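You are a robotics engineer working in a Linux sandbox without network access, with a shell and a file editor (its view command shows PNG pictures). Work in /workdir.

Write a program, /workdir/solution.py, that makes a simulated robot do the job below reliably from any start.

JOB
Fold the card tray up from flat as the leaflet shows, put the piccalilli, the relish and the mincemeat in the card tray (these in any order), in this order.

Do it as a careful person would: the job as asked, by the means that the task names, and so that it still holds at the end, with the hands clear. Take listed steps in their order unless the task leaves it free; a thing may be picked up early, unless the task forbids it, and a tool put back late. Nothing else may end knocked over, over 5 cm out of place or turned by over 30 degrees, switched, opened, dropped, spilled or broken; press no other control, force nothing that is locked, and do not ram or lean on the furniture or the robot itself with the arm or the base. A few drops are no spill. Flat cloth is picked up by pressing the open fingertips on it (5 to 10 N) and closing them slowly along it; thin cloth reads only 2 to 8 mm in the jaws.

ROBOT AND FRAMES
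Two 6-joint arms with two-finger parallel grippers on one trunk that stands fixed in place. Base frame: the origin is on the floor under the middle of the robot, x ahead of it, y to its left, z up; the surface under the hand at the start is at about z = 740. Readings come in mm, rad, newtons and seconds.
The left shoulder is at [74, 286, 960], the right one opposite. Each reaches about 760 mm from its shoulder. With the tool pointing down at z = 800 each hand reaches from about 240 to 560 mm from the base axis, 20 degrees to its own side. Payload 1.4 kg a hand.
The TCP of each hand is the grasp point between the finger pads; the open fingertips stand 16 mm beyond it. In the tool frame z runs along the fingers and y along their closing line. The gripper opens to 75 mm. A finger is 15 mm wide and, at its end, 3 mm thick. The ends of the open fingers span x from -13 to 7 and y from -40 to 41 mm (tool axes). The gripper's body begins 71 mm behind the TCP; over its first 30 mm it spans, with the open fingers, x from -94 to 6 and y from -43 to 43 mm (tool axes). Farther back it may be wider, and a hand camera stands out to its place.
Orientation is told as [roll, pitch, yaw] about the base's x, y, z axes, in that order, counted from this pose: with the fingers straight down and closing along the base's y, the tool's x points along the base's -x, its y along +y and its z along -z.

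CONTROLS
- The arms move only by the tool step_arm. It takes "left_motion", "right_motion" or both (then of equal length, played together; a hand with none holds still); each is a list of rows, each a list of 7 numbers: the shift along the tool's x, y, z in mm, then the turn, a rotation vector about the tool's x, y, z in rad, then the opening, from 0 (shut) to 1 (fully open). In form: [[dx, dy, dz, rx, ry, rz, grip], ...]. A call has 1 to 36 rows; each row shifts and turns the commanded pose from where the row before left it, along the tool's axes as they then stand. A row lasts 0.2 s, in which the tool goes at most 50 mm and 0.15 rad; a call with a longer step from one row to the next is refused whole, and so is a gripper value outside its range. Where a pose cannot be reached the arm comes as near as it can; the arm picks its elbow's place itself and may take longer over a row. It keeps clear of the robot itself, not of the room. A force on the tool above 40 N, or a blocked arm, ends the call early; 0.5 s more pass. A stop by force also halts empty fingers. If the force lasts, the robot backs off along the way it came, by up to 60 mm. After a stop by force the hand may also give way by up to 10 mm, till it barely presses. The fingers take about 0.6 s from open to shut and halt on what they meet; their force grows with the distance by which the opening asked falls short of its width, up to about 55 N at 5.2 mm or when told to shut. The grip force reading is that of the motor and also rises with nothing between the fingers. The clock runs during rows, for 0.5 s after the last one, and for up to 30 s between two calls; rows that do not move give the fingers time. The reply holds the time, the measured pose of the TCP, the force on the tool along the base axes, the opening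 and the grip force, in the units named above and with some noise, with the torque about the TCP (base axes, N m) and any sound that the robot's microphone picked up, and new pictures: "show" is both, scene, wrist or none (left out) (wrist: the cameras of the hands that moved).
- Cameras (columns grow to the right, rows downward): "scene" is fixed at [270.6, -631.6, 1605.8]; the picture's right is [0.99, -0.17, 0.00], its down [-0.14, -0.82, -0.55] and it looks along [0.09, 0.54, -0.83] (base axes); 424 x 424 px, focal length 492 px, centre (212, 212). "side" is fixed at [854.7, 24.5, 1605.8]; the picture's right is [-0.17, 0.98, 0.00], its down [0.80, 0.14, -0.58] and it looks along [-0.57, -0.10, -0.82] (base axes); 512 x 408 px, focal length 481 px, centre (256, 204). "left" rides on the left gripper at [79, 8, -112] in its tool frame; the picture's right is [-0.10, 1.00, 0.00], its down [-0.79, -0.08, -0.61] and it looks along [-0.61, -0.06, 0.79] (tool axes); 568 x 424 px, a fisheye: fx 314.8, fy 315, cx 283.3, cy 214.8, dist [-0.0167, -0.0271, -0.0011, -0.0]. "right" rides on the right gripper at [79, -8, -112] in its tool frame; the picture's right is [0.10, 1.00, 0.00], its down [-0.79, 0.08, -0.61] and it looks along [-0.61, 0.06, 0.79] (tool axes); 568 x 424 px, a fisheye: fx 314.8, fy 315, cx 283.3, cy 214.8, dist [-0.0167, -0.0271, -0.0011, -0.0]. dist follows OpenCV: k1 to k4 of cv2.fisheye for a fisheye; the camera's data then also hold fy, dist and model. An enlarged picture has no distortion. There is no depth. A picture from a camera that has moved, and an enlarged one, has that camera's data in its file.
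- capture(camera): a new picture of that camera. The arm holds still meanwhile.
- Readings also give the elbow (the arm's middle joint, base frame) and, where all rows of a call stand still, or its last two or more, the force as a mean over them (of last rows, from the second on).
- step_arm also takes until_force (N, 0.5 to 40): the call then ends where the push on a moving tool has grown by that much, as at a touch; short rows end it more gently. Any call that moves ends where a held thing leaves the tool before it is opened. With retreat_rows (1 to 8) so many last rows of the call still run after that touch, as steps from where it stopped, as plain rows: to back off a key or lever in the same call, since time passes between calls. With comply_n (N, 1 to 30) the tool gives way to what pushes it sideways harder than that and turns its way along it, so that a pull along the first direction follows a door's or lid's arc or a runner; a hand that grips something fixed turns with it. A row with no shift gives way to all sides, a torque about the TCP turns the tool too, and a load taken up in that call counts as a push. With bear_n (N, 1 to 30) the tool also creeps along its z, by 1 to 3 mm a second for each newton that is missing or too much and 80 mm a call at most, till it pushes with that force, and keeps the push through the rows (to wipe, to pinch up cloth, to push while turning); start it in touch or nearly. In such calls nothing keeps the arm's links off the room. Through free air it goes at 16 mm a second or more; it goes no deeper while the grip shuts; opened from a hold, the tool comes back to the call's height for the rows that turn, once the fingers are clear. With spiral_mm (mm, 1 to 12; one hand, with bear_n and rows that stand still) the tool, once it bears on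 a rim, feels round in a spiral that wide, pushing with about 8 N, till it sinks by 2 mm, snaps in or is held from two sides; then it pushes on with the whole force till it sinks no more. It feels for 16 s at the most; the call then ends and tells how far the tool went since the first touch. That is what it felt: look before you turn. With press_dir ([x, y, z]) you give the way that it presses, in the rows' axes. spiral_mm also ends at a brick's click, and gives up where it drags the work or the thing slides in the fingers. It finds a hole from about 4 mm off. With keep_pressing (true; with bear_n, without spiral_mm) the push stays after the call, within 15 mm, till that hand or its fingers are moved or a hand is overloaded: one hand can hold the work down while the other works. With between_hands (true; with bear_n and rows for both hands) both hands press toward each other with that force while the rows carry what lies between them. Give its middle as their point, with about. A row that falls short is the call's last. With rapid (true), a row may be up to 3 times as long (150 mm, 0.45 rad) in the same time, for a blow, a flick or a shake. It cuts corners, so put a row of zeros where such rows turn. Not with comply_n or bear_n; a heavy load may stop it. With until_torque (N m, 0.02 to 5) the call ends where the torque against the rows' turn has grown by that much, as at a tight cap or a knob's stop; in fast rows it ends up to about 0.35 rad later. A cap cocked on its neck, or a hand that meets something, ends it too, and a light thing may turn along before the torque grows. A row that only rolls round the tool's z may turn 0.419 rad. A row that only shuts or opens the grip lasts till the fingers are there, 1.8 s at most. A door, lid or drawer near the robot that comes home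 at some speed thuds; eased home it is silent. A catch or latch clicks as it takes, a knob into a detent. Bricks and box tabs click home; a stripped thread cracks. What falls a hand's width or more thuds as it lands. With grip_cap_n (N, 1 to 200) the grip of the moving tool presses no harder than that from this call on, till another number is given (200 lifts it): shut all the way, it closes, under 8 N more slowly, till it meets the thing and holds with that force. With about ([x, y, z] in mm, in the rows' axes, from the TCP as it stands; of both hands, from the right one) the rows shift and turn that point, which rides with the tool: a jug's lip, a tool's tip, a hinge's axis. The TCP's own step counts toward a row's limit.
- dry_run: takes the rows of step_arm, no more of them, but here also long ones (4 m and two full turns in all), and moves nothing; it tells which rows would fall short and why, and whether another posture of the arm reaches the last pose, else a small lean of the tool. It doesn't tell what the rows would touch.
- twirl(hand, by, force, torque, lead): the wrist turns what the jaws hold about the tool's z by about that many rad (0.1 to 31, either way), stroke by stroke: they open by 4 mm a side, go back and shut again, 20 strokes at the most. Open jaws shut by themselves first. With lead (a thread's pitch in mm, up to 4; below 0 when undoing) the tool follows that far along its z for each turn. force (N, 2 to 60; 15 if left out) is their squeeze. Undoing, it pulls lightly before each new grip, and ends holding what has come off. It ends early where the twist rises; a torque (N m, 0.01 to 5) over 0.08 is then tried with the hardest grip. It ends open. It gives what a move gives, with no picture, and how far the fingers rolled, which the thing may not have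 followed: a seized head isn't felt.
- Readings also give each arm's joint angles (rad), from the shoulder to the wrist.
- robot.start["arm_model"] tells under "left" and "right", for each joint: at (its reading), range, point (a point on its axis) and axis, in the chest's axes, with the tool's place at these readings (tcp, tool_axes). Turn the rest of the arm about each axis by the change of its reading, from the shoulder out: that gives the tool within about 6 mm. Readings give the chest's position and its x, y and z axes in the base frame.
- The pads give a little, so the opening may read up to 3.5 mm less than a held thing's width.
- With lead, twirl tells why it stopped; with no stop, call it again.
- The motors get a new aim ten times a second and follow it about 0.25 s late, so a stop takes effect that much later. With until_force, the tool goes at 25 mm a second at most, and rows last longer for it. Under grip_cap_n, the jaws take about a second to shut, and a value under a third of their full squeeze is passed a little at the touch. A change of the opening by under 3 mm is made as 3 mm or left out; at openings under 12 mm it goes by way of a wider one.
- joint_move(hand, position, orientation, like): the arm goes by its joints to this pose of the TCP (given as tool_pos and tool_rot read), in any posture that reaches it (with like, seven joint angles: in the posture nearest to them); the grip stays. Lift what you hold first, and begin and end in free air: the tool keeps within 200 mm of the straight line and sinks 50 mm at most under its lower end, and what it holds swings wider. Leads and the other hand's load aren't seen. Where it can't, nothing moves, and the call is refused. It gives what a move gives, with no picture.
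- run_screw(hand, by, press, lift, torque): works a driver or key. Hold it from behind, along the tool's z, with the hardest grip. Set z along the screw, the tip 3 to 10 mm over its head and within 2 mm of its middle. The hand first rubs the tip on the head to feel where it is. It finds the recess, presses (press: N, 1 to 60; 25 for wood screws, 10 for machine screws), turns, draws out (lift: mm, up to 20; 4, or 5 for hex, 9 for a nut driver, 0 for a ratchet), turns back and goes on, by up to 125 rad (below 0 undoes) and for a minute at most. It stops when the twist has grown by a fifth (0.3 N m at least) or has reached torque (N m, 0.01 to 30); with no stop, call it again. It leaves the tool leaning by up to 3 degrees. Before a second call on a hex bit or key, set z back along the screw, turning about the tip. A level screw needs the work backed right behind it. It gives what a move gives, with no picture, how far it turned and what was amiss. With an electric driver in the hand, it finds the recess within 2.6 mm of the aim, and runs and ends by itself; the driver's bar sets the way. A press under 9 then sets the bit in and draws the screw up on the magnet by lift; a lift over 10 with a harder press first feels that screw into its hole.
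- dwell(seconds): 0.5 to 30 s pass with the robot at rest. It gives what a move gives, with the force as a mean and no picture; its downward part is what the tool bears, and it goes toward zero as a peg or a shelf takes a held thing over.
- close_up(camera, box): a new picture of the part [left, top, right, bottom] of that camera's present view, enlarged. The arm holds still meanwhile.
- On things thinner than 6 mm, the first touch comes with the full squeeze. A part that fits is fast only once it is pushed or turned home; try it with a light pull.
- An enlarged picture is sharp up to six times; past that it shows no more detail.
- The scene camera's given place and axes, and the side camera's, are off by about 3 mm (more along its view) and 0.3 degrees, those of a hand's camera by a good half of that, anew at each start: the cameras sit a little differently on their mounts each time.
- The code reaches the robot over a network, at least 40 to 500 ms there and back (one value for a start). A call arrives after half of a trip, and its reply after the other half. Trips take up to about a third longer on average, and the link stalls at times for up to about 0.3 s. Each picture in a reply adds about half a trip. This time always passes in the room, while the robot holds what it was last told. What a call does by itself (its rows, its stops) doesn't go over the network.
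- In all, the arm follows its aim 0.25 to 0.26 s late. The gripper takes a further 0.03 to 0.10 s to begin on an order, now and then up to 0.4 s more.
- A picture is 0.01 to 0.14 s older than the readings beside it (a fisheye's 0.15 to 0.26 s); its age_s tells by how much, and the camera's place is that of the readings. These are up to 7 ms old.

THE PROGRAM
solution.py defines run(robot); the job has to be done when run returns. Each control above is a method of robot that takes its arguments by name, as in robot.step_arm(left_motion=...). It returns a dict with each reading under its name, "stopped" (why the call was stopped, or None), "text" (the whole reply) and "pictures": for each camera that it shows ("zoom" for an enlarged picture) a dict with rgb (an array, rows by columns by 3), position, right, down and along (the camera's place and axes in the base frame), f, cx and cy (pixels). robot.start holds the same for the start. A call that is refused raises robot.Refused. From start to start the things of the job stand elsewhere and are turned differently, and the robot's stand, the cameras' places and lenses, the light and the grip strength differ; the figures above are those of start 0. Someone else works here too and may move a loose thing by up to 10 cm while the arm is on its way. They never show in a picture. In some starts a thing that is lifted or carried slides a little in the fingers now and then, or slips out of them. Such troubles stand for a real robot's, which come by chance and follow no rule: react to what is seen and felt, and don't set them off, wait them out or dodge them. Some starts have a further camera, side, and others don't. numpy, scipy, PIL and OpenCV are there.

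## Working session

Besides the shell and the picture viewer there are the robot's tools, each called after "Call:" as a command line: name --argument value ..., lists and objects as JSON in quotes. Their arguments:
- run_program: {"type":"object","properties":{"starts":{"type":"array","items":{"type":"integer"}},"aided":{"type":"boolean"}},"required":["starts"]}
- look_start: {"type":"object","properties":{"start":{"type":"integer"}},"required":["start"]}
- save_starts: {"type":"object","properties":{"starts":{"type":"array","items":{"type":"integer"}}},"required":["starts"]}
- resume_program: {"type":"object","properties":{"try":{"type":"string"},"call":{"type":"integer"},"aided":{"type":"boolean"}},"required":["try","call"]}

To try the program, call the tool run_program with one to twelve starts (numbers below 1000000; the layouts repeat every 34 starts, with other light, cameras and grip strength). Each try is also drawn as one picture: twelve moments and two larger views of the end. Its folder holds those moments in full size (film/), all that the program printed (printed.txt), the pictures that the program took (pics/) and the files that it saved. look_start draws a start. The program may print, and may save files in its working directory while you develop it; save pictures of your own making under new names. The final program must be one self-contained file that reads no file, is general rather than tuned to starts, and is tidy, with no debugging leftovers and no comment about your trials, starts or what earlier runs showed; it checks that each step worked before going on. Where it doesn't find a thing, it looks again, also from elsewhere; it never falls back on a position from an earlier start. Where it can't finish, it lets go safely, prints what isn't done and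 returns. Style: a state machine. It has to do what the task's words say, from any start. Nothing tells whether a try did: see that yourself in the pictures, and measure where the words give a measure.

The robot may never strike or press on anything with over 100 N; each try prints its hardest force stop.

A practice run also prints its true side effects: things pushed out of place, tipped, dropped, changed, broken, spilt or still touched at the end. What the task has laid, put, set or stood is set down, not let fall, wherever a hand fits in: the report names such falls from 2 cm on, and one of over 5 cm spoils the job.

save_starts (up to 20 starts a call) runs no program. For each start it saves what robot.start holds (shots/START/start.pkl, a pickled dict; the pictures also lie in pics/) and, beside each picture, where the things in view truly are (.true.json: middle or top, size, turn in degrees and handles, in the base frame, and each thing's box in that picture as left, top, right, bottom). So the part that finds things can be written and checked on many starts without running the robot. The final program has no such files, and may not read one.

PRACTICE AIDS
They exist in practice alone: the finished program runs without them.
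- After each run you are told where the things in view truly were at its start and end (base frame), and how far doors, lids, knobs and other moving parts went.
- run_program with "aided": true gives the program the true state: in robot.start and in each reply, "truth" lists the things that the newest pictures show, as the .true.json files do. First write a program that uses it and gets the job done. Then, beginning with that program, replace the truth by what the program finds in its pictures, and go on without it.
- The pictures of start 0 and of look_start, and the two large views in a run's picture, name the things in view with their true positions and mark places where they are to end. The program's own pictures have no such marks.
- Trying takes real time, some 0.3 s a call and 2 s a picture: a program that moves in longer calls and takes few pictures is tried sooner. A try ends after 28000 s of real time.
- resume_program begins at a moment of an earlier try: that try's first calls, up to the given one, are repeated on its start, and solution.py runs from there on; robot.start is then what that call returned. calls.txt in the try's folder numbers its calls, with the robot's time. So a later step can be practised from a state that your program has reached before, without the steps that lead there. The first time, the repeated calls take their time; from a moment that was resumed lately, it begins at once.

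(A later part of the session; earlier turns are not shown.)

```bash
cd /workdir && cat src/50_vision.py
```

```text
# ------------------------------------------------------------------------ vision

def disc(radius):
    return cv2.getStructuringElement(cv2.MORPH_ELLIPSE, (2 * radius + 1, 2 * radius + 1))


def sample(image, pixels, outside=0.0):
    """Values of an image between its pixels; `pixels` has rows and columns of points."""
    pixels = np.asarray(pixels, np.float32) - 0.5
    return cv2.remap(image.astype(np.float32), pixels[..., 0], pixels[..., 1], cv2.INTER_LINEAR,
                     borderMode=cv2.BORDER_CONSTANT, borderValue=outside)


class View:
    """A picture of a hand's camera, sorted into green card, bare table and the robot's dark parts."""

    def __init__(self, picture, joints, calibration):
        self.joints, self.calibration = joints, calibration
        self.focal, self.centre = vec(picture["f"], picture["fy"]), vec(picture["cx"], picture["cy"])
        self.distortion = np.r_[np.asarray(picture["dist"], float)[::-1], 1.0]
        rgb = picture["rgb"].astype(np.float32)
        self.contrast = rgb[..., 1] - rgb[..., 0]
        self.blue, self.chroma = np.log(rgb[..., 2] + 4), np.log((rgb[..., 2] + 4) / (rgb[..., 0] + 4))
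        smooth = cv2.GaussianBlur(rgb, (0, 0), 0.8) + 4
        green, pale = np.log(smooth[..., 1] / smooth[..., 0]), np.log(smooth[..., 2] / smooth[..., 1])
        red, light = pale - 1.3 * green, smooth.mean(2)
        woody = (red < 0.03) & (pale < -0.25) & (green < -0.08)
        woody &= light >= (np.median(light[woody]) if woody.any() else 0)
        red, pale, light = (a - np.median(a[woody]) if woody.any() else a for a in (red, pale, np.log(light)))
        self.card = green > 0.12
        self.table = (abs(red) < 0.11) & (pale > -0.25) & (pale < 0.12) & (light > -1.2)
        dark = ((light < -1.2) | ((light < -0.6) & (pale > 0.15))) & ~self.card
        dark = cv2.morphologyEx(dark.astype(np.uint8), cv2.MORPH_OPEN, disc(3))
        self.hidden = cv2.dilate(dark, disc(2)) > 0
        self.evidence = np.where(self.card, 1, np.where(self.hidden, 0, -1)).astype(np.float32)

    def camera(self):
        return self.calibration.camera(self.joints)

    def project(self, points, camera=None):
        place, axes = camera or self.camera()
        p = (points - place) @ axes
        radius = np.hypot(p[..., 0], p[..., 1]) + 1e-9
        angle = np.minimum(np.arctan2(radius, p[..., 2]), 1.3)
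        scale = angle * np.polyval(self.distortion, angle**2) / radius
        return self.centre + self.focal * p[..., :2] * scale[..., None]

    def silhouette(self, tray, camera):
        mask = np.zeros(self.card.shape, np.uint8)
        polygons = tray.polygons(camera[0])
        corners = np.round((self.project(np.vstack(polygons), camera) - 0.5) * 16).astype(np.int32)
        for polygon in np.split(corners, np.cumsum([len(p) for p in polygons])[:-1]):
            cv2.fillPoly(mask, [polygon], 1, shift=4)
        return mask

    def find_edges(self, tray, camera, reach):
        """Where the tray's silhouette is seen: its edge samples, their pixels and the normals there."""
        points, normals = tray.edges(camera[0])
        pixels = self.project(points, camera)
        ahead = self.project(points + np.cross(normals, tray.panels()[EDGE_PANELS, 3]), camera) - pixels
        out = np.c_[ahead[:, 1], -ahead[:, 0]] / (norm(ahead)[:, None] + 1e-9)
        out *= np.sign(((self.project(points + normals, camera) - pixels) * out).sum(1))[:, None]
        steps = np.arange(-reach - 3, reach + 3.01, 0.5)
        lines = pixels[:, None] + steps[None, :, None] * out[:, None]
        mask = cv2.morphologyEx(self.silhouette(tray, camera), cv2.MORPH_CLOSE, disc(2))
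        near = sample(mask, pixels[:, None] + vec(-3, 2.5, 5)[None, :, None] * out[:, None])
        on_rim = (near[:, 0] > 0.9) & (near[:, 1:].max(1) < 0.1)
        contrast, evidence = sample(self.contrast, lines), sample(self.evidence, lines)
        leaves_card = (evidence[:, :-12] > 0.9) & (evidence[:, 12:] < -0.9)
        fall = (contrast[:, 4:-8] - contrast[:, 8:-4]) * leaves_card
        rows, best = np.arange(len(fall)), np.clip(fall.argmax(1), 1, fall.shape[1] - 2)
        before, peak, after = (fall[rows, best + k] for k in (-1, 0, 1))
        vertex = 0.5 * (before - after) / (before - 2 * peak + after - 1e-6)
        offset = steps[6 + best] + 0.5 * np.clip(vertex, -1, 1)
        found = on_rim & (peak > 3) & (before > 0) & (after > 0)
        return np.flatnonzero(found), (pixels + offset[:, None] * out)[found], out[found]


def nudged(camera, change):
    return camera[0] + change[:3], from_rotvec(change[3:]) @ camera[1]


def fit_edges(views, tray, tray_spread, camera_spread, reaches):
    """Fit the tray's numbers and the cameras' poses, each within its spread, to the silhouettes.

    Gives the tray, the cameras, the fit's Jacobian and the misfits in pixels.
    """
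    free = np.flatnonzero(tray_spread)
    spread = np.r_[tray_spread[free], np.tile(camera_spread, len(views))]
    cameras = [view.camera() for view in views]

    def unpack(x):
        changes = x[len(free):].reshape(-1, 6)
        return tray.but(free, tray.values[free] + x[:len(free)]), list(map(nudged, cameras, changes))

    def misfits(x):
        now, poses = unpack(x)
        return np.concatenate([((view.project(now.edges(pose[0])[0][index], pose) - pixels) * out).sum(1)
                               for view, pose, (index, pixels, out) in zip(views, poses, edges)])

    def residuals(x, soft):
        e = misfits(x)
        return np.r_[np.sign(e) * soft * np.sqrt(np.log1p((e / soft)**2)), x / spread]

    x = np.zeros(len(spread))
    for reach in reaches:
        now, poses = unpack(x)
        edges = [view.find_edges(now, pose, reach) for view, pose in zip(views, poses)]
        fit = least_squares(residuals, x, x_scale=spread, args=(max(0.7, reach / 5),), max_nfev=8)
        x = fit.x
    return (*unpack(x), fit.jac, misfits(x))


def table_grid(xs, ys, height):
    x, y = np.meshgrid(xs, ys, indexing="ij")
    return np.stack([x, y, np.full_like(x, TABLE + height, float)], -1)


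def blank_template(yaw, cell):
    """+1 on the flat blank and -1 in a band round it, with the blank's middle in the centre."""
    half = int(260 / cell)
    mask = np.zeros((2 * half + 1, 2 * half + 1), np.uint8)
    for polygon in Tray.flat(Frame(yaw=yaw)).polygons(vec(0, 0, 2 * TABLE)):
        cv2.fillPoly(mask, [np.round(polygon[:, 1::-1] / cell + half).astype(np.int32)], 1)
    return 2 * mask.astype(np.float32) - cv2.dilate(mask, disc(int(24 / cell)))


def match_blank(view, yaws, cell=6.0):
    """The share of the blank that is seen, and its frame, where it best matches the view."""
    xs, ys = np.arange(-60, 1000, cell), np.arange(-800, 800, cell)
    evidence = sample(view.evidence, view.project(table_grid(xs, ys, CARD)))
    matches = []
    for yaw in yaws:
        template = blank_template(yaw, cell)
        _, score, _, (j, i) = cv2.minMaxLoc(cv2.matchTemplate(evidence, template, cv2.TM_CCORR))
        half = len(template) // 2
        matches.append((score / abs(template).sum(), Frame(xs[i + half], ys[j + half], yaw)))
    return max(matches, key=lambda match: match[0])


@dataclass
class Sighting:
    """A camera's pose in the frame of the flat blank, and the weights of its errors."""
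    view: View
    place: np.ndarray
    axes: np.ndarray
    weights: np.ndarray


def sight_blank(view, frame):
    """Measure the camera's pose from the outline of the flat blank; None if too little shows."""
    spread, reaches = vec(40, 40, 40, 0.12, 0.12, 0.12), (20, 12, 6, 3, 3)
    _, [(place, axes)], jac, misfits = fit_edges([view], Tray.flat(frame), np.zeros(15), spread, reaches)
    if len(misfits) < 55 or np.median(abs(misfits)) > 0.6:
        return None
    covariance = np.linalg.inv(jac.T @ jac) + np.diag(vec(0.7, 0.7, 0.7, 0.0025, 0.0025, 0.0025)**2)
    weights = np.linalg.inv(np.linalg.cholesky(covariance))
    return Sighting(view, frame.from_base(place), frame.axes.T @ axes, weights)


def calibrate(calibrations, batches):
    """Fit both arms' errors to batches [(frame of the blank, sightings)]; gives the fitted frames."""
    spread = np.tile(Calibration.SPREAD, 2)

    def apply(x):
        for sign, values in zip(SIGNS, x[:30].reshape(2, 15)):
            calibrations[sign].values = values.copy()
        return [Frame(*pose) for pose in x[30:].reshape(-1, 3)]

    def residuals(x):
        errors = []
        for frame, (_, sightings) in zip(apply(x), batches):
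            for seen in sightings:
                place, axes = seen.view.camera()
                turn = to_rotvec(axes @ (frame.axes @ seen.axes).T)
                errors.append(seen.weights @ np.r_[place - frame.to_base(seen.place), turn])
        return np.concatenate(errors + [x[:30] / spread])

    start = np.concatenate([calibrations[s].values for s in SIGNS] + [(f.x, f.y, f.yaw) for f, _ in batches])
    scale = np.r_[spread, np.tile((10, 10, 2), len(batches))]
    return apply(least_squares(residuals, start, x_scale=scale, loss="soft_l1", f_scale=2.5, max_nfev=30).x)


def find_blank(views):
    """The flat blank's frame and the sightings of it, from views that may be badly calibrated."""
    share, frame = max((match_blank(view, np.arange(-90, 90, 6)) for view in views), key=lambda m: m[0])
    if share < 0.5:
        return None, []
    sightings = []
    for view in views:
        share, own = match_blank(view, frame.yaw + np.arange(-12, 13, 3))
        if share > 0.35 and norm(own.origin - frame.origin) < 110:
            sightings.append(sight_blank(view, own))
    return frame, [seen for seen in sightings if seen]


# The states that an end goes through: flat, flap up by either hinge, creased, half rolled, rolled.
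CHAIN_STATES = ((0, 0, 0), (0, 0, 30), (0, 0, 54), (0, 55, 0), (40, 2, 53), (52, 35, 75), (90, 75, 104))


def fit_tray(views, expected, known=()):
    """The tray that explains the views best, and the share of its silhouette that is seen as card.

    The numbers with the indices `known`, and what the silhouettes do not tell, stay as expected.
    """
    cameras = [view.camera() for view in views]
    free = np.isin(np.arange(15), known, invert=True)
    reluctance = vec(0, 0, 0, 30, 30, *[1] * 10)        # pixels that a degree has to explain
    unit = np.eye(15)
    shifts = [unit[0], unit[1], 0.4 * unit[2]]
    bends = [2 * unit[k] for k in range(3, 15) if free[k]]
    bends += [2 * (unit[a] - unit[b])
              for chain in CHAIN.values() for a, b in itertools.combinations(chain, 2) if free[a]]
    choices = ([(index, range(0, 91, 15)) for index in WALL.values()]
               + [(index, range(-30, 91, 15)) for index in EAR.values()]
               + [(chain, CHAIN_STATES) for chain in CHAIN.values()])

    def masks(tray):
        return [view.silhouette(tray, camera) for view, camera in zip(views, cameras)]

    def score(tray):
        seen = sum(cv2.mean(view.evidence, mask)[0] * cv2.countNonZero(mask)
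                   for view, mask in zip(views, masks(tray)))
        return seen / len(views) - reluctance @ abs(tray.values - expected.values)

    def choose(tray):
        for index, values in choices:
            if free[index].all():
                tray = max([tray] + [tray.but(index, value) for value in values], key=score)
        return tray

    def climb(tray, moves, scales):
        best = score(tray)
        for scale in scales:
            for move in moves * 2:
                for step in (scale * move, -scale * move):
                    while (better := score(Tray(tray.values + step))) > best:
                        tray, best = Tray(tray.values + step), better
        return tray

    guesses = [choose(climb(first, shifts, (24, 8, 3))) for first in (expected, choose(expected))]
    tray = max(guesses, key=score)
    tray = climb(choose(climb(tray, shifts + bends, (6, 3))), shifts + bends, (1.5,))
    spread = vec(8, 8, 3, 1, 1, *[8] * 10) * free
    tray = fit_edges(views, tray, spread, vec(1, 1, 1, 0.004, 0.004, 0.004), (6, 3))[0]
    inside = np.concatenate([view.evidence[mask > 0] for view, mask in zip(views, masks(tray))])
    return tray, (inside > 0).sum() / max(1, (inside != 0).sum())


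def find_lids(view, xs, ys):
    """The round white labels on standing jars, paler than the gold round them: x, y and contrast."""
    grid = table_grid(xs, ys, JAR_HEIGHT + 1)
    pixels = view.project(grid)
    white = np.dstack([sample(view.blue, pixels), 2 * sample(view.chroma, pixels)])
    white = cv2.GaussianBlur(white, (0, 0), 0.7)
    usable = sample(~view.hidden & ~view.card, pixels) > 0.9
    cell = xs[1] - xs[0]

    def at(radius, angle):
        shift = np.float32([[1, 0, 0], [0, 1, 0]])
        shift[:, 2] = -radius / cell * cos_sin(angle)[::-1]
        return cv2.warpAffine(white, shift, usable.shape[::-1], borderMode=cv2.BORDER_REPLICATE)

    steps = np.sort([np.maximum(*cv2.split(at(LABEL_RADIUS - 3, angle) - at(LABEL_RADIUS + 2.5, angle)))
                     for angle in range(0, 360, 22)], 0)
    score = np.where(cv2.blur(usable.astype(np.float32), (15, 15)) > 0.7, steps[1:5].mean(0), 0)
    peaks = np.argwhere((score > 0.12) & (score == ndimage.maximum_filter(score, int(30 / cell))))
    return [(*centre_of_label(view, grid[i, j]), score[i, j]) for i, j in peaks]


def centre_of_label(view, guess):
    """The middle of a lid's label, from its rim all round."""
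    rays = np.array([[*cos_sin(a), 0] for a in range(0, 360, 12)])
    radii = LABEL_RADIUS + np.arange(-5, 5.01, 0.5)
    pale = sample(np.exp(view.chroma), view.project(guess + rays[:, None] * radii[None, :, None]))
    rim = radii[2 + (pale[:, :-4] - pale[:, 4:]).argmax(1)]
    fit = least_squares(lambda x: rays[:, :2] @ x[:2] + x[2] - rim, vec(0, 0, LABEL_RADIUS), loss="soft_l1")
    return guess[:2] + fit.x[:2]


def find_jars(views, xs, ys):
    """Places of jars, the surest first."""
    lids = np.array([lid for view in views for lid in find_lids(view, xs, ys)]).reshape(-1, 3)
    jars = []
    while len(lids):
        near = norm(lids[:, None, :2] - lids[None, :, :2]) < 14
        best = (near @ lids[:, 2]).argmax()
        group = lids[near[best]]
        if group[:, 2].sum() < 0.7:
            break
        jars.append(np.average(group[:, :2], 0, group[:, 2]))
        lids = lids[norm(lids[:, :2] - jars[-1]) > 40]
    return jars


class Room:
    """Where the table is bare, and how high whatever stands behind that may be."""
    CELL = 4.0
    XS, YS = np.arange(100, 860, CELL), np.arange(-720, 720, CELL)

    def __init__(self, views, blank, jars):
        grid = table_grid(self.XS, self.YS, 0)
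        bare = np.zeros(grid.shape[:2], np.uint8)
        for view in views:
            seen = (sample(view.table, view.project(grid)) > 0.5).astype(np.uint8)
            bare |= cv2.morphologyEx(seen, cv2.MORPH_OPEN, disc(2))
        for polygon in Tray.flat(blank).polygons(vec(0, 0, 2 * TABLE)):
            cv2.fillPoly(bare, [np.round(self.cells(polygon)[::-1].T).astype(np.int32)], 1)
        for jar in jars:
            bare[norm(grid[..., :2] - jar) < JAR_RADIUS + 8] = 1
        holes = ndimage.label(cv2.morphologyEx(bare, cv2.MORPH_CLOSE, disc(6)) == 0)[0]
        bare = (holes == 0) | (np.bincount(holes.ravel())[holes] * self.CELL**2 < 120**2)
        parts = ndimage.label(ndimage.binary_opening(bare, disc(5)))[0]
        bare = parts == parts[tuple(np.round(self.cells(blank.origin)).astype(int))]
        behind = ~bare & np.maximum.accumulate(bare, 0)
        depth = ndimage.distance_transform_edt
        self.inset = self.CELL * (depth(bare) - depth(~bare))
        self.gap = self.CELL * depth(~behind)
        self.height = np.minimum(350, 2.2 * self.CELL * np.cumsum(behind, 0))

    def cells(self, points):
        points = np.asarray(points, float)
        return np.array([points[..., 0] - self.XS[0], points[..., 1] - self.YS[0]]) / self.CELL

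    def read(self, layer, points):
        return ndimage.map_coordinates(layer, self.cells(np.atleast_2d(points)), order=1, mode="nearest")

    def support(self, points):
        """How far the points lie within the bare table."""
        return self.read(self.inset, points)

    def clearance(self, points):
        """About how far the points are from what stands behind the bare table."""
        points = np.atleast_2d(points)
        above = points[:, 2] - TABLE - self.read(self.height, points)
        return self.read(self.gap, points) + 0.4 * above
```

```bash
cd /workdir && cat src/60_folding.py
```

```text
# ----------------------------------------------------------------------- folding
#
# Each step begins and ends with both hands above the tray, and `arms.frame` is the
# tray's frame.  The hand on an end's side works on that end while the other holds
# the tray down.  Card springs back, so every crease is bent well beyond its place.
# A step returns the tray as it should then be.

CARRIER, PINCHER = 1, -1        # one hand tips the blank up by a flap, the other takes a long wall
ASIDE = Way((0, CARRIER * 260, 170), DOWN)
ENOUGH_ROOM = 6.0


def above(sign, axes=DOWN, opening=None):
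    return Way((0, sign * 220, 140), axes, opening)


def along_flap(end, angle, twist=0):
    """Tool axes with the fingers in the plane of a panel that rises outward at `angle`."""
    return rot_x(end * (angle - 90)) @ rot_y(twist) @ DOWN


def pad(side, opening, x=0):
    """The tool point at the end of one finger."""
    return vec(x, side * opening / 2, 16)


def at_end(end, y, z, axes, opening, rows=3, tip=None, push=None):
    """A waypoint on the tray's middle line; `y` and the first part of `push` count outward."""
    return Way((0, end * y, z), axes, opening, rows, tip, push and (0, end * push[0], push[1]))


def on_flap(end, angle, opening=0, rows=3, depth=28, outer=0, push=None):
    """The fingertips `depth` down the flap, which stands at `angle` on an outer wall at `outer`."""
    y, z = (vec(HALF_LENGTH, CARD / 2) + (OUTER + TOP / 2) * cos_sin(outer)
            + (INNER + TOP / 2 - depth) * cos_sin(angle))
    return at_end(end, y, z, along_flap(end, angle), opening, rows, push=push)


def check_pinch(arms, sign, what):
    if not 0.8 < arms.width(sign) < 8:
        raise Trouble(f"the pinch missed the {what}")


class Hold:
    """Shut fingertips that press on the card and keep the tray in place."""

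    def __init__(self, arms, sign, at, axes, force):
        self.sign, self.force = sign, force
        arms.move({sign: [Way((*at, 110), axes, 0)]})
        self.spot = arms.land({sign: Way((*at, CARD), axes, 0)})[sign]
        arms.move({sign: [self.brace(0, 2)]})

    def brace(self, push, rows=3):
        """A waypoint that also pushes toward the other hand."""
        return Way(self.spot, rows=rows, force=(0, -self.sign * push, -self.force))

    def release(self):
        return [Way(self.spot, rows=2), Way(self.spot + vec(0, 0, 110)), above(self.sign)]


def pry_flap(arms, tray, end):
    """Lift the flap at an end off the table, by the friction of a pad that pushes on its edge."""
    opening, push = 42, 12

    def work(y, z, tilt, force=None, rows=3):
        return at_end(end, y, z, rot_x(end * tilt) @ DOWN, opening, rows, pad(end, opening, 1), force)

    def hold(outward, down, rows):
        return Way(spot, rows=rows, force=(0, end * outward, -down))

    def arc(angle, rows):
        (c, s), radius = cos_sin(angle), np.interp(angle, (15, 50), (50, 47))
        inward, upward = np.interp(angle, (25, 60), (push, 7)), np.interp(angle, (0, 15, 60), (1, 1.5, 2))
        return work(edge - radius + radius * c, table + radius * s, np.interp(angle, (0, 20, 70), (-6, 8, 0)),
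                    (-inward * c - upward * s, upward * c - inward * s), rows)

    arms.move({end: [at_end(end, 200, 110, DOWN, opening)], -end: [at_end(end, -95, 110, DOWN, 0)]})
    landed = arms.land({end: work(BLANK_LENGTH + 7, 0, -6), -end: at_end(end, -95, CARD, DOWN, 0)})
    spot, (_, y, table) = landed[-end], landed[end]
    arms.move({end: [work(end * y, table, -6, (0, -6), 2),
                     work(BLANK_LENGTH, table, -6, (-push, -6), 5), wait()],
               -end: [hold(0, 20, 2), hold(0.8 * push, 22, 5), wait()]})
    edge = end * arms.where(end)[1]
    if edge < BLANK_LENGTH - 12:
        raise Trouble("the fingertip missed the flap's edge")
    arms.move({end: [arc(a, 3) for a in (7, 15, 25, 35, 45)] + [arc(a, 2) for a in (60, 75, 88)] + [wait()],
               -end: [wait(6), hold(5, 20, 9), hold(2, 20, 6)]})
    arms.move({end: [work(edge - 19, 42, 0), work(edge + 8, 42, 0), work(edge, 110, 0), above(end)],
               -end: [hold(0, 18, 3), wait(3), Way(spot, rows=2), Way(spot + vec(0, 0, 60)), above(-end)]})
    return tray.but(CHAIN[end], (0, 0, 34))


def crease_flap(arms, tray, end):
    """Scoop a slightly raised flap into the jaws and bend it, so that it stays up as a handle."""
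    def scoop(y, z, opening):
        return at_end(end, y, z, along_flap(end, 50), opening, tip=pad(end, opening))

    arms.move({end: [scoop(235, 60, 70), scoop(232, 9, 70), scoop(196, 8, 70), scoop(192, 10, 30),
                     on_flap(end, 50), wait()], -end: [above(-end)]})
    check_pinch(arms, end, "flap")
    arms.move({end: [on_flap(end, a) for a in (70, 90, 112)] + [wait()] + [on_flap(end, a) for a in (90, 62)]
               + [on_flap(end, 62, 36), wait(1), on_flap(end, 62, 36, depth=-30), above(end)]})
    return tray.but(CHAIN[end], (0, 0, 54))


def on_wall(side, angle, hinge=None, opening=0, rows=3, depth=26, below=0, y=-15, **push):
    """The pincher's tips `depth` down a long wall that leaves its hinge (x, z) at `angle`."""
    (x, z), (c, s), out = hinge or (side * HALF_WIDTH, CARD / 2), cos_sin(angle), WALL_HEIGHT - depth
    at = (x + side * (out * c + below * s), y + PINCHER * (out - 18.5) * tan(20), z + out * s - below * c)
    return Way(at, rot_y(side * (90 - angle)) @ rot_x(-20 * PINCHER) @ across(PINCHER), opening, rows, **push)


def raise_wall(arms, tray, side, home):
    """Tip the blank up by a flap, pinch a long wall in the air, lay the blank at `home` and bend the wall."""
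    roll, twist, angle = (-52, 0, 78) if side > 0 else (26, -30, 48)
    pivot = vec(-side * (BLANK_WIDTH if tray.wall(-side) < 30 else HALF_WIDTH + 0.5), 0, 0)

    def rolled(point, part):
        return pivot + rot_y(roll * part) @ (point - pivot)

    def handle(depth=28, opening=0, part=0.0, rows=3):
        at = vec(*on_flap(CARRIER, 60, depth=depth).at) + vec((28 - depth) * tan(twist), 0, 0)
        return Way(rolled(at, part) + vec(0, 0, 2 * (part > 0)),
                   rot_y(roll * part) @ along_flap(CARRIER, 60, twist), opening, rows)

    def hinge(part):
        return tuple(rolled(vec(side * HALF_WIDTH, 0, CARD / 2), part)[::2])

    def let_go_of_handle(part):
        return [handle(opening=36, part=part), wait(1), handle(-12, 36, part), ASIDE]

    arms.move({CARRIER: [handle(-30, 36), handle(0, 36), handle(28, 36), handle(rows=4), wait()],
               PINCHER: [above(PINCHER, across(PINCHER), 70)]})
    check_pinch(arms, CARRIER, "flap")
    below = 30 * cos_sin(angle - abs(roll) - tray.wall(side))[1]
    near = on_wall(side, angle, hinge(1), 70, depth=-35, below=below)
    arms.move({CARRIER: [handle(part=k / 4) for k in (1, 2, 3, 4)] + [wait(1)]})
    arms.move({PINCHER: [near, on_wall(side, angle, hinge(1), 70, below=below),
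                         on_wall(side, angle, hinge(1), rows=6), wait()]})
    if not 0.8 < arms.width(PINCHER) < 8:
        arms.move({PINCHER: [wait(3, 70), near, above(PINCHER, across(PINCHER))]})
        arms.move({CARRIER: [handle(part=k / 4) for k in (3, 2, 1, 0)] + let_go_of_handle(0)})
        raise Trouble("the pinch missed the long wall")
    arms.move({CARRIER: let_go_of_handle(1)})
    arms.frame = home
    down = [on_wall(side, angle + (95 - angle) * k / 4, hinge(1 - k / 4), torque=(0, -side * 50 * k, 0))
            for k in (1, 2, 3, 4)]
    over = [on_wall(side, a, rows=4, force=(0, 0, -4), torque=(0, -side * 220, 0)) for a in (115, 134)]
    back = [wait(), on_wall(side, 110), on_wall(side, 80), wait(3, 30)]
    away = [on_wall(side, 80, opening=30, depth=-40), above(PINCHER, across(PINCHER))]
    arms.move({PINCHER: down + over + back + away})
    return tray.at(home).but(WALL[side], 66)


def press_wall(arms, tray, side):
    """With one fingertip on the tray's floor, close the other over a long wall and hold it bent in."""
    def anchored(y, slant, opening, lean, rows=3, push=None, x=0, z=0):
        axes = rot_y(-side * lean) @ rot_x(-PINCHER * slant) @ across(PINCHER)
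        return Way((side * x, y, floor + 4 * cos_sin(lean)[1] + z), axes, opening, rows,
                   pad(-side * PINCHER, opening, 7), push and (-side * push[0], 0, -push[1]))

    def way(*args, **kwargs):
        return anchored(*stance, *args, **kwargs)

    floor, (c, s), (lean_c, lean_s) = CARD, cos_sin(180 - 150), cos_sin(35)
    shut = (CARD / 2 - 1.5 * CARD * c + HALF_WIDTH * s) / (lean_s * c + lean_c * s)
    stance = arms.roomiest(((-15, 10), (-15, 14), (-40, 14), (-40, 18), (-15, 18), (-15, 22), (-40, 22)),
                           lambda option: {PINCHER: [anchored(*option, shut, 35, push=(1, 19))]})
    arms.move({CARRIER: [ASIDE],
               PINCHER: [way(FULL, 3, x=22, z=110), way(FULL, 3, x=22, z=40), way(FULL, 3, x=14, z=16),
                         way(FULL, 3, 2, z=9), way(FULL, 4, z=-9), wait(1)]})
    arms.move({PINCHER: [way(FULL, 6, 2, (0, 16)), way(71, 20, 3, (0, 17)), way(61, 30, 3, (1, 17)),
                         way(46, 35, 4, (1, 17)), wait()]})
    floor += arms.where(PINCHER)[2] - way(46, 35).at[2]
    arms.move({PINCHER: [way(shut, 35, 6, (1, 19)), wait(4)]})
    arms.dwell(12)
    arms.move({PINCHER: [way(46, 35, 3, (0, 17)), way(62, 28, 3, (0, 17)), way(FULL, 12, 3, (0, 17)),
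                         way(FULL, 8, 2, z=4), way(FULL, 5, 2, x=8, z=14), way(FULL, 5, x=14, z=100),
                         above(PINCHER, across(PINCHER))]})
    return tray.but(WALL[side], 83)


def fold_ear(arms, tray, end, side):
    """Pinch an ear from above and turn it in about its hinge."""
    def axis(wall):
        return vec(side * cos_sin(wall)[0], 0, cos_sin(wall)[1])

    def ray(angle, wall):
        return vec(0, end, 0) * cos_sin(angle)[0] + axis(wall + 90) * cos_sin(angle)[1]

    def on_ear(lean, angle, opening=0, rows=2, up=0, turn=None, push=0):
        x, z, wall = side * ray(angle if turn is None else turn, lean), -axis(lean), tray.wall(side)
        root = vec(side * HALF_WIDTH, end * WALL_END, CARD / 2)
        at = root + 36 * ray(angle, wall) + 24 * axis(wall) - up * z
        return Way(at, np.c_[x, np.cross(z, x), z], opening, rows, force=tuple(push * ray(angle + 90, wall)))

    start = min(tray.ear(end, side), 70) - 3
    first, top = max(28, start), 156 if side > 0 else 168
    lean = arms.roomiest((86, 89, 92, 95, 98, 101), lambda a: {
        end: [on_ear(a, angle, up=up) for angle in (first, 85, top) for up in (0, 60)]}, enough=6)
    arms.move({end: [above(end, DOWN, 46)]})
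    hold = Hold(arms, -end, (-10, -end * 143), DOWN, 14)
    arms.move({end: [on_ear(lean, start, 46, 3, 60, first), on_ear(lean, start, 46, 3, 0, first),
                     on_ear(lean, first, rows=5), wait()]})
    check_pinch(arms, end, "ear")
    arms.move({end: [on_ear(lean, a, push=1.5) for a in np.linspace(first, top, 9)[1:]] + [wait(12)]})
    arms.move({end: [on_ear(lean, a) for a in (140, 120, 100, 88)]
               + [wait(3, 24), wait(1), on_ear(lean, 88, 24, 3, 60)]})
    arms.move({end: [above(end)], -end: hold.release()})
    return tray.but(EAR[end, side], 86)


def hold_floor(arms, end):
    """The hand that does not work on this end presses on the tray's floor, leaning away."""
    return Hold(arms, -end, (-10, -end * 44), rot_x(25 * end) @ DOWN, 17)


def lift_end(arms, tray, end):
    """Stand an outer end wall up by its flap; it springs about half way back."""
    def pinching(outer, angle, opening=0, rows=3, depth=30, pull=0):
        c, s = cos_sin(outer)
        return on_flap(end, angle, opening, rows, depth, outer, (-pull * s, pull * c))

    arms.move({end: [above(end, DOWN, 36)]})
    hold = hold_floor(arms, end)
    arms.move({end: [pinching(0, 60, 36, depth=-30), pinching(0, 60, 36), pinching(0, 60, rows=4), wait()]})
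    check_pinch(arms, end, "flap")
    lifting = [pinching(*angles, pull=3.5) for angles in ((10, 70), (25, 85), (45, 95), (65, 100), (82, 102))]
    arms.move({end: lifting + [wait(4)], -end: [hold.brace(0, 9), hold.brace(2.5, 6)]})
    arms.move({end: [pinching(60, 100), pinching(42, 95), wait(3, 30), wait(1),
                     pinching(42, 95, 30, depth=-25)],
               -end: [hold.brace(0)]})
    arms.move({end: [above(end)], -end: hold.release()})
    return tray.but(CHAIN[end], (38, 2, 53))


def roll_end(arms, tray, end):
    """Roll an end's flap in over the ears and press it down till its tabs click into their slots.

    One finger pushes the flap up and over while the other backs the outer wall.  The
    first then keeps the flap against the ears, and the hand turns the second onto the top.
    """
    x, wall, wide = -20, HALF_LENGTH + 3.7, 66

    def backing(y, z, lean, opening, inward=0, down=0):
        return Way((x, end * y, z), along_flap(end, 90 - lean), opening, 3, pad(end, opening),
                   (0, -end * inward, -down))

    def hooking(yaw, rise, opening=wide, z=23, down=0, outward=5, y=105.4, rows=3):
        axes, hook = rot_z(-end * yaw) @ along_flap(end, 90 + rise), pad(-end, opening, 7)
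        torque = np.cross(axes @ (pad(end, opening, 1) - hook), (0, 0, -down))
        return Way((x, end * y, z), axes, opening, rows, hook, (0, end * outward, -down), tuple(torque))

    def slowly(ways, rows=2):
        return [step for way in ways for step in (way, wait(rows))]

    arms.move({end: [above(end, DOWN, 47)]})
    hold = hold_floor(arms, end)
    arms.move({end: [backing(215, 95, 45, 47), backing(215, 34, 45, 47), backing(175, 34, 45, 47, 2),
                     backing(142, 34, 45, 47, 3), backing(124, 34, 42, 47, 3, 1),
                     backing(wall, 35, 35, 44, 2.5, 2), wait(1),
                     backing(wall, 36, 18, 38, 2.5, 3), backing(wall, 36, 0, 31, 2.5, 3), wait(1)],
               -end: [wait(12), hold.brace(2, 6)]})
    arms.move({end: slowly([backing(wall, z, 0, opening, 2, 6)
                            for z, opening in ((30, 25), (25, 20), (22, 15), (22, 12))], 1)})
    arms.move({end: [hooking(0, 0, 12), wait(1)], -end: [hold.brace(-4)]})
    arms.move({end: slowly([hooking(0, 2, 40, rows=4), hooking(40, 5, rows=6), hooking(55, 17),
                            hooking(65, 28), hooking(72, 33)])})
    arms.clicks = 0
    for (outward, hardest), part in itertools.product(((5, 22), (7, 24), (8, 26)), (0, 0.45, 0.72, 1)):
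        eased = [] if part else [hooking(82, 33, outward=outward)]
        arms.move({end: slowly(eased + [hooking(82, 25, z=21, down=part * hardest, outward=outward)], 3)})
        if arms.clicks >= TABS:
            break
    unhooking = [hooking(82, 25, z=z, outward=0, y=95, rows=2) for z in (30, 110)]
    arms.move({end: [hooking(82, 25, outward=0)] + unhooking, -end: [hold.brace(0)]})
    arms.move({end: [above(end)], -end: hold.release()})
    return tray.but(CHAIN[end], (90, 82, 97) if arms.clicks else (52, 35, 75))


def press_end(arms, tray, end):
    """Press on the middle of a rolled end's top, and harder while a tab has not clicked."""
    def on_top(z, down=0):
        return [at_end(end, HALF_LENGTH - 6, z, across(end), 0, tip=pad(1, 0, 1), push=(0, -down)), wait()]

    top = OUTER + CARD
    arms.move({end: on_top(110) + on_top(top + 7) + on_top(top - 3), -end: [above(-end)]})
    for force in (10, 17, 23, 27, 31):
        if force < 25 or arms.clicks < TABS:
            arms.move({end: on_top(top, force)})
    arms.move({end: on_top(top + 40) + [above(end)]})
    return tray.but(CHAIN[end], (90, 87, 92))


def shift_tray(arms, tray, home):
    """Slide a tray back to `home` by a long wall that stands."""
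    side = max(SIGNS, key=lambda s: tray.wall(s) - 15 * s)
    angle = tray.wall(side) + 5
    arms.frame = home
    arms.move({CARRIER: [ASIDE], PINCHER: [above(PINCHER, across(PINCHER), 40)]})
    arms.frame = tray.frame
    arms.move({PINCHER: [on_wall(side, angle, opening=40, depth=-50), on_wall(side, angle, opening=40),
                         on_wall(side, angle, rows=4), wait()]})
    check_pinch(arms, PINCHER, "long wall")
    arms.frame = home
    arms.move({PINCHER: [on_wall(side, angle, rows=10, depth=24), on_wall(side, angle), wait(3, 30),
                         on_wall(side, angle, opening=30, depth=-50), above(PINCHER, across(PINCHER))]})
    return tray.at(home)


def folds_needed(tray, home, ends=SIGNS):
    """The steps that a tray still needs, in their order, where `ends` are not yet locked."""
    for end in ends:
        if tray.outer(end) < 20 and tray.flap(end) < 15:
            yield pry_flap, end
        if tray.outer(end) < 20 and tray.flap(end) < 45:
            yield crease_flap, end
    for side in (-1, 1):
        if tray.wall(side) < 50:
            yield raise_wall, side, home
        if tray.wall(side) < 77 and all(tray.ear(end, side) < 30 for end in SIGNS):
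            yield press_wall, side
    for end, side in itertools.product(ends, SIGNS):
        if tray.outer(end) < 20 and tray.ear(end, side) < 60:
            yield fold_ear, end, side
    for end in ends:
        if tray.outer(end) < 20:
            yield lift_end, end
        if tray.outer(end) < 75:
            yield roll_end, end
        yield press_end, end


def room_for(arms, tray, steps):
    """The least room in these steps: that of the arms, and that of the tray to the table's edge."""
    rehearsal = Rehearsal(arms, tray.frame)
    pressed = [(x, end * y, 0) for x, y in ((-25, HALF_LENGTH), (0, 230)) for end in SIGNS]
    rehearsal.least = arms.surroundings.support(tray.frame.to_base(pressed)).min() - 20
    for step, *arguments in steps:
        tray = step(rehearsal, tray, *arguments)
    return rehearsal.least


def choose_home(arms):
    """Where to fold: as near the arms' best place as the table's edge and what stands behind allow."""
    def detour(frame):
        return abs(frame.x - 392) + 0.3 * abs(frame.y + 10) + 4 * abs(frame.yaw + 11)

    poses = itertools.product(range(344, 417, 12), (-80, -45, -10, 25), (-14, -11, -8))
    best, lowest = None, np.inf
    for frame in sorted(itertools.starmap(Frame, poses), key=detour):
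        if detour(frame) < lowest:
            blank = Tray.flat(frame)
            cost = detour(frame) + 5 * max(0, ENOUGH_ROOM - room_for(arms, blank, folds_needed(blank, frame)))
            if cost < lowest:
                best, lowest = frame, cost
    return best
```

```bash
cd /workdir && cat src/70_moving.py
```

```text
# ----------------------------------------------------------------- moving things
#
# These steps work in the base frame, with heights counted from the table.

GRASP_HEIGHT = 46.0
HOVER, CLOSE_HOVER = 90.0, 50.0     # above that height
DRAG_HOVER = 100.0
OVER_RIM = WALL_HEIGHT + 20
LOW_CARRY = 14.0                # a jar travels this close to the table where nothing is in its way


def leaned(heading, lean):
    """Tool axes turned by `heading` about the vertical, the hand leaning toward its camera's side."""
    return rot_z(heading) @ rot_y(-lean) @ DOWN


def in_the_way(spots, blank, home):
    """Which spots for jars lie where the hands work, or where the blank passes on its way home."""
    spots = np.c_[np.atleast_2d(spots), np.full(len(np.atleast_2d(spots)), TABLE)]
    x, y, _ = home.from_base(spots).T
    blocking = (x < 180) & (abs(y) < 395)
    for part in np.linspace(0, 1, 6):
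        x, y, _ = abs(blank.toward(home, part).from_base(spots)).T
        blocking |= (x < BLANK_WIDTH + 60) & (y < BLANK_LENGTH + 60)
    return blocking


class Mover:
    """Drags the blank and carries jars, clear of the room, the tray and the other jars."""

    def __init__(self, arms, tray, other_jars):
        self.arms, self.room, self.tray = arms, arms.surroundings, tray
        arms.frame = Frame()
        card = tray.edges(vec(0, 0, 2 * TABLE))[0]
        self.posts = np.array([(x, y, 3, z) for x, y, z in card if z > TABLE + 8]
                              + [(*jar, JAR_RADIUS, TABLE + JAR_HEIGHT) for jar in other_jars]).reshape(-1, 4)

    def gaps(self, centres, radii):
        """Level and upright gaps between balls and the posts that stand for things on the table."""
        level = norm(centres[:, None, :2] - self.posts[None, :, :2]) - radii[:, None] - self.posts[:, 2]
        return level, (centres[:, 2] - radii)[:, None] - self.posts[:, 3]

    def clearance(self, sign, way):
        """The room that a hand has at a waypoint, to its limits and to everything round it."""
        aim = self.arms.resolve(way, self.arms.aim[sign])
        centres, radii = hand_balls(aim.position, aim.axes, aim.opening)
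        return min(self.arms.room(sign, [way]), np.maximum(*self.gaps(centres, radii)).min(initial=np.inf))

    # ---- the blank

    def plan_drag(self, frames):
        """For each hand a point on the blank and tool axes that serve all along the frames, or None."""
        points = [(x, y) for x in (-85, -40, 0, 40) for y in (40, 95, 145)]
        options = {}
        for sign in SIGNS:
            options[sign] = []
            for (x, y), heading, lean in itertools.product(points, (0, -45, -90), (0, 12)):
                point, axes = vec(x, sign * y, CARD), leaned(sign * heading, lean)
                ways = [Way(frame.to_base(point) - vec(0, 0, TABLE), axes, 0) for frame in frames]
                hovers = [replace(way, at=way.at + vec(0, 0, DRAG_HOVER)) for way in (ways[0], ways[-1])]
                room = min(self.room.support([way.at for way in ways]).min() - 10,
                           *(self.clearance(sign, way) for way in ways + hovers))
                if room > 10:
                    joints = [self.arms.commanded_joints(sign, self.arms.resolve(way, self.arms.aim[sign]))[0]
                              for way in ways]
                    merit = min(room, 25) - lean - abs(heading) / 15 - (abs(x + 20) + abs(y - 120)) / 10
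                    options[sign].append((merit, point, axes, joints))
            options[sign].sort(key=lambda option: -option[0])
        pairs = itertools.product(*(options[sign][:30] for sign in SIGNS))
        for pair in sorted(pairs, key=lambda pair: -pair[0][0] - pair[1][0]):
            (_, a, _, left), (_, b, _, right) = pair
            if norm(a - b) > 130 and min(map(gap_between_arms, left, right)) > 50:
                return {sign: option[1:3] for sign, option in zip(SIGNS, pair)}
        return None

    def drag(self, home):
        """Slide the blank toward `home` under two fingertips."""
        for part in (1, 0.6, 0.3):
            frames = [self.tray.frame.toward(home, part * k / 3) for k in range(4)]
            if plan := self.plan_drag(frames):
                break
        else:
            raise Trouble("the hands cannot both reach the blank")
        paths = {s: [frame.to_base(plan[s][0]) - vec(0, 0, TABLE) for frame in frames] for s in SIGNS}
        self.arms.move({s: [Way(paths[s][0] + vec(0, 0, DRAG_HOVER), plan[s][1], 0)] for s in SIGNS})
        landed = self.arms.land({s: Way(paths[s][0], plan[s][1], 0) for s in SIGNS})
        lead = {sign: vec(0, 0, landed[sign][2] - CARD) for sign in SIGNS}

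        def pulled(sign, station, rows):
            way = (paths[sign][-1] - paths[sign][0])[:2]
            pull = 4.5 * way / max(norm(way), 1)
            return Way(paths[sign][station] + lead[sign], rows=rows, force=(*pull, -10))

        self.arms.move({s: [pulled(s, k, 5 if k else 3) for k in range(4)] + [wait()] for s in SIGNS})
        for _ in range(3):
            lags = {s: (paths[s][-1] - self.arms.where(s)) * vec(1, 1, 0) for s in SIGNS}
            if max(map(norm, lags.values())) < 3:
                break
            lead = {s: lead[s] + lags[s] * min(1, 12 / max(norm(lags[s]), 1)) for s in SIGNS}
            self.arms.move({s: [pulled(s, -1, 3), wait()] for s in SIGNS})
        ends = {s: vec(*self.arms.where(s)[:2], landed[s][2]) for s in SIGNS}
        self.arms.move({s: [Way(ends[s], rows=2, force=(0, 0, -10)), Way(rows=2),
                            Way(ends[s] + vec(0, 0, DRAG_HOVER))] for s in SIGNS})

    # ---- jars

    @staticmethod
    def at_jar(spot, heading, lean, lift=0.0, opening=None, rows=1):
        return Way((*spot, GRASP_HEIGHT + lift), leaned(heading, lean), opening, rows, np.zeros(3))

    def best_heading(self, sign, spot, lean):
        """The heading with the most room for a hand to take or leave a jar at `spot`, or None."""
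        visits, merits = {}, {}
        for heading in range(-120 * sign, 61 * sign, 15 * sign):
            visits[heading] = [self.at_jar(spot, heading, lean, lift, FULL) for lift in (HOVER, 0)]
            room = min(self.clearance(sign, way) for way in visits[heading])
            above_jar = vec(*spot, TABLE + GRASP_HEIGHT + HOVER)
            if room > 8 and self.arms.calibration[sign].slack(above_jar, leaned(heading, lean)) > 10:
                merits[heading] = min(room, 25) - abs(heading + 40 * sign) / 30
        ranked = sorted(merits, key=merits.get, reverse=True)
        return next((heading for heading in ranked if not self.arms.meets_body(sign, visits[heading])), None)

    def grips(self, jar, leans):
        """The ways to take a jar, as hand, heading and lean, the most upright first."""
        for lean, sign in itertools.product(leans, sorted(SIGNS, key=lambda s: -s * jar[1])):
            heading = self.best_heading(sign, jar, lean)
            if heading is not None:
                yield sign, heading, lean

    def route(self, grip, start, goal, goal_heading, last_lift=LOW_CARRY):
        """Waypoints that carry a jar along a straight line, rising only over what stands there."""
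        _, heading, lean = grip
        parts = np.linspace(0, 1, int(max(norm(goal - start) / 25, abs(goal_heading - heading) / 6)) + 2)
        stations = [(start + (goal - start) * t, heading + (goal_heading - heading) * t) for t in parts]
        lifts = []
        for spot, turn in stations:
            centres, radii = hand_balls(vec(*spot, TABLE + GRASP_HEIGHT), leaned(turn, lean), 2 * JAR_RADIUS)
            foot = (*spot, TABLE + JAR_RADIUS)
            level, upright = self.gaps(np.vstack([centres, foot]), np.r_[radii, JAR_RADIUS])
            lifts.append(max(LOW_CARRY, 18 - upright[level < 22].min(initial=np.inf)))
        lifts[-1] = max(lifts[-1], last_lift)
        lifts = ndimage.maximum_filter1d(lifts, 3, mode="nearest")
        return [self.at_jar(spot, turn, lean, after, rows=3 if abs(after - before) > 5 else 1)
                for (spot, turn), before, after in zip(stations, np.r_[0, lifts], lifts)]

    def is_passable(self, sign, route, room):
        return self.arms.room(sign, route) > room and not self.arms.meets_body(sign, route[::2])

    def plan_parking(self, jar, home):
        """A grip, and the nearest free spot out of the way with the heading to leave the jar there."""
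        spots = table_grid(np.arange(240, 620, 15), np.arange(-600, 601, 15), 0).reshape(-1, 3)
        free = (self.room.support(spots) > 55) & (self.room.clearance(spots) > 90)
        free &= self.gaps(spots, np.zeros(len(spots)))[0].min(1, initial=np.inf) > 70
        free &= norm(spots[:, :2] - jar) > 30
        for shift in ((0, 0), (15, 15), (15, -15), (-15, 15), (-15, -15)):
            free &= ~in_the_way(spots[:, :2] + shift, self.tray.frame, home)
        spots = sorted(spots[free, :2], key=lambda spot: norm(spot - jar))
        for grip in self.grips(jar, (0, 12, 24, 36, 48, 58, -15)):
            sign, _, lean = grip
            for spot in (s for s in spots if norm(s - vec(60, 300 * sign)) < 490 and s[1] * sign > 0):
                there = self.best_heading(sign, spot, lean)
                if (there is not None and self.best_heading(sign, spot, 12) is not None
                        and self.is_passable(sign, self.route(grip, jar, spot, there), 0)):
                    return grip, spot, there
        raise Trouble("there is no way to move a jar aside")

    def plan_loading(self, jar, slots):
        """A grip, and one of the slots along the tray with the heading to leave the jar there; or None."""
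        frame = self.tray.frame
        for grip in self.grips(jar, (0, 12, 24)):
            sign, _, lean = grip
            slot = max(slots, key=lambda y: sign * y)
            spot, heading = frame.to_base((0, slot, 0))[:2], frame.yaw - 90 * sign
            ends = [self.at_jar(spot, heading, lean, lift) for lift in (0, HOVER)]
            if self.is_passable(sign, self.route(grip, jar, spot, heading, OVER_RIM) + ends, 8):
                return grip, spot, heading
        return None

    def hover(self, jar, grip):
        """Lower the open hand to just above a jar, looking on the way; gives where the jar is, or None.

        The camera of a hand that leans far is too low for a last look from close by.
        """
        sign, heading, lean = grip
        for lift in (HOVER, CLOSE_HOVER) if lean < 30 else (HOVER,):
            self.arms.move({sign: [self.at_jar(jar, heading, lean, lift, FULL, 2), wait(3)]})
            lids = find_lids(self.arms.picture(sign), *(np.arange(c - 70, c + 70, 1.5) for c in jar))
            near = [vec(x, y) for x, y, score in lids if score > 0.25 and norm(vec(x, y) - jar) < 25]
            if not near:
                return None
            jar = near[0]
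        return jar

    def holds_jar(self, sign):
        return self.arms.width(sign) > JAR_RADIUS and self.arms.aim[sign].opening == 0

    def take(self, jar, grip):
        sign, heading, lean = grip
        down = [self.at_jar(jar, heading, lean, 45, rows=2), self.at_jar(jar, heading, lean, rows=4)]
        self.arms.move({sign: down + [wait(1), wait(4, 40), wait(2, 0)]})
        if abs(self.arms.width(sign) - 2 * JAR_RADIUS) > 6:
            raise Trouble("the hand did not get the jar by its body")

    def carry(self, grip, *route):
        self.arms.move({grip[0]: self.route(grip, *route) + [wait(1)]}, carrying=True)
        if not self.holds_jar(grip[0]):
            raise Trouble("the jar has slipped from the hand")

    def set_down(self, grip, spot, heading, floor=0.0):
        """Lower the jar till the hand stays behind its command, then open and rise."""
        arms, (sign, _, lean) = self.arms, grip

        def height():
            return arms.where(sign)[2] - GRASP_HEIGHT

        for lift in floor + vec(52, 39, 26, 19, 12, 5, -2, -8):
            if lift < height():
                arms.move({sign: [self.at_jar(spot, heading, lean, lift, rows=3), wait(1)]}, carrying=True)
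                if height() > lift + 5:
                    break
        if floor and height() > floor + 18:
            raise Trouble("the jar rests on something above the tray's floor")
        arms.move({sign: [self.at_jar(spot, heading, lean, height()), wait(4, 68), wait(1),
                          self.at_jar(spot, heading, lean, HOVER, rows=5)]})

    def put_back(self, grip, spot):
        """Stand the held jar where it was taken from."""
        sign, heading, lean = grip
        here = self.arms.where(sign)
        self.arms.move({sign: [Way((*here[:2], GRASP_HEIGHT + HOVER), rows=4, tip=np.zeros(3)),
                               self.at_jar(spot, heading, lean, HOVER)]}, carrying=True)
        self.set_down(grip, spot, heading)
```

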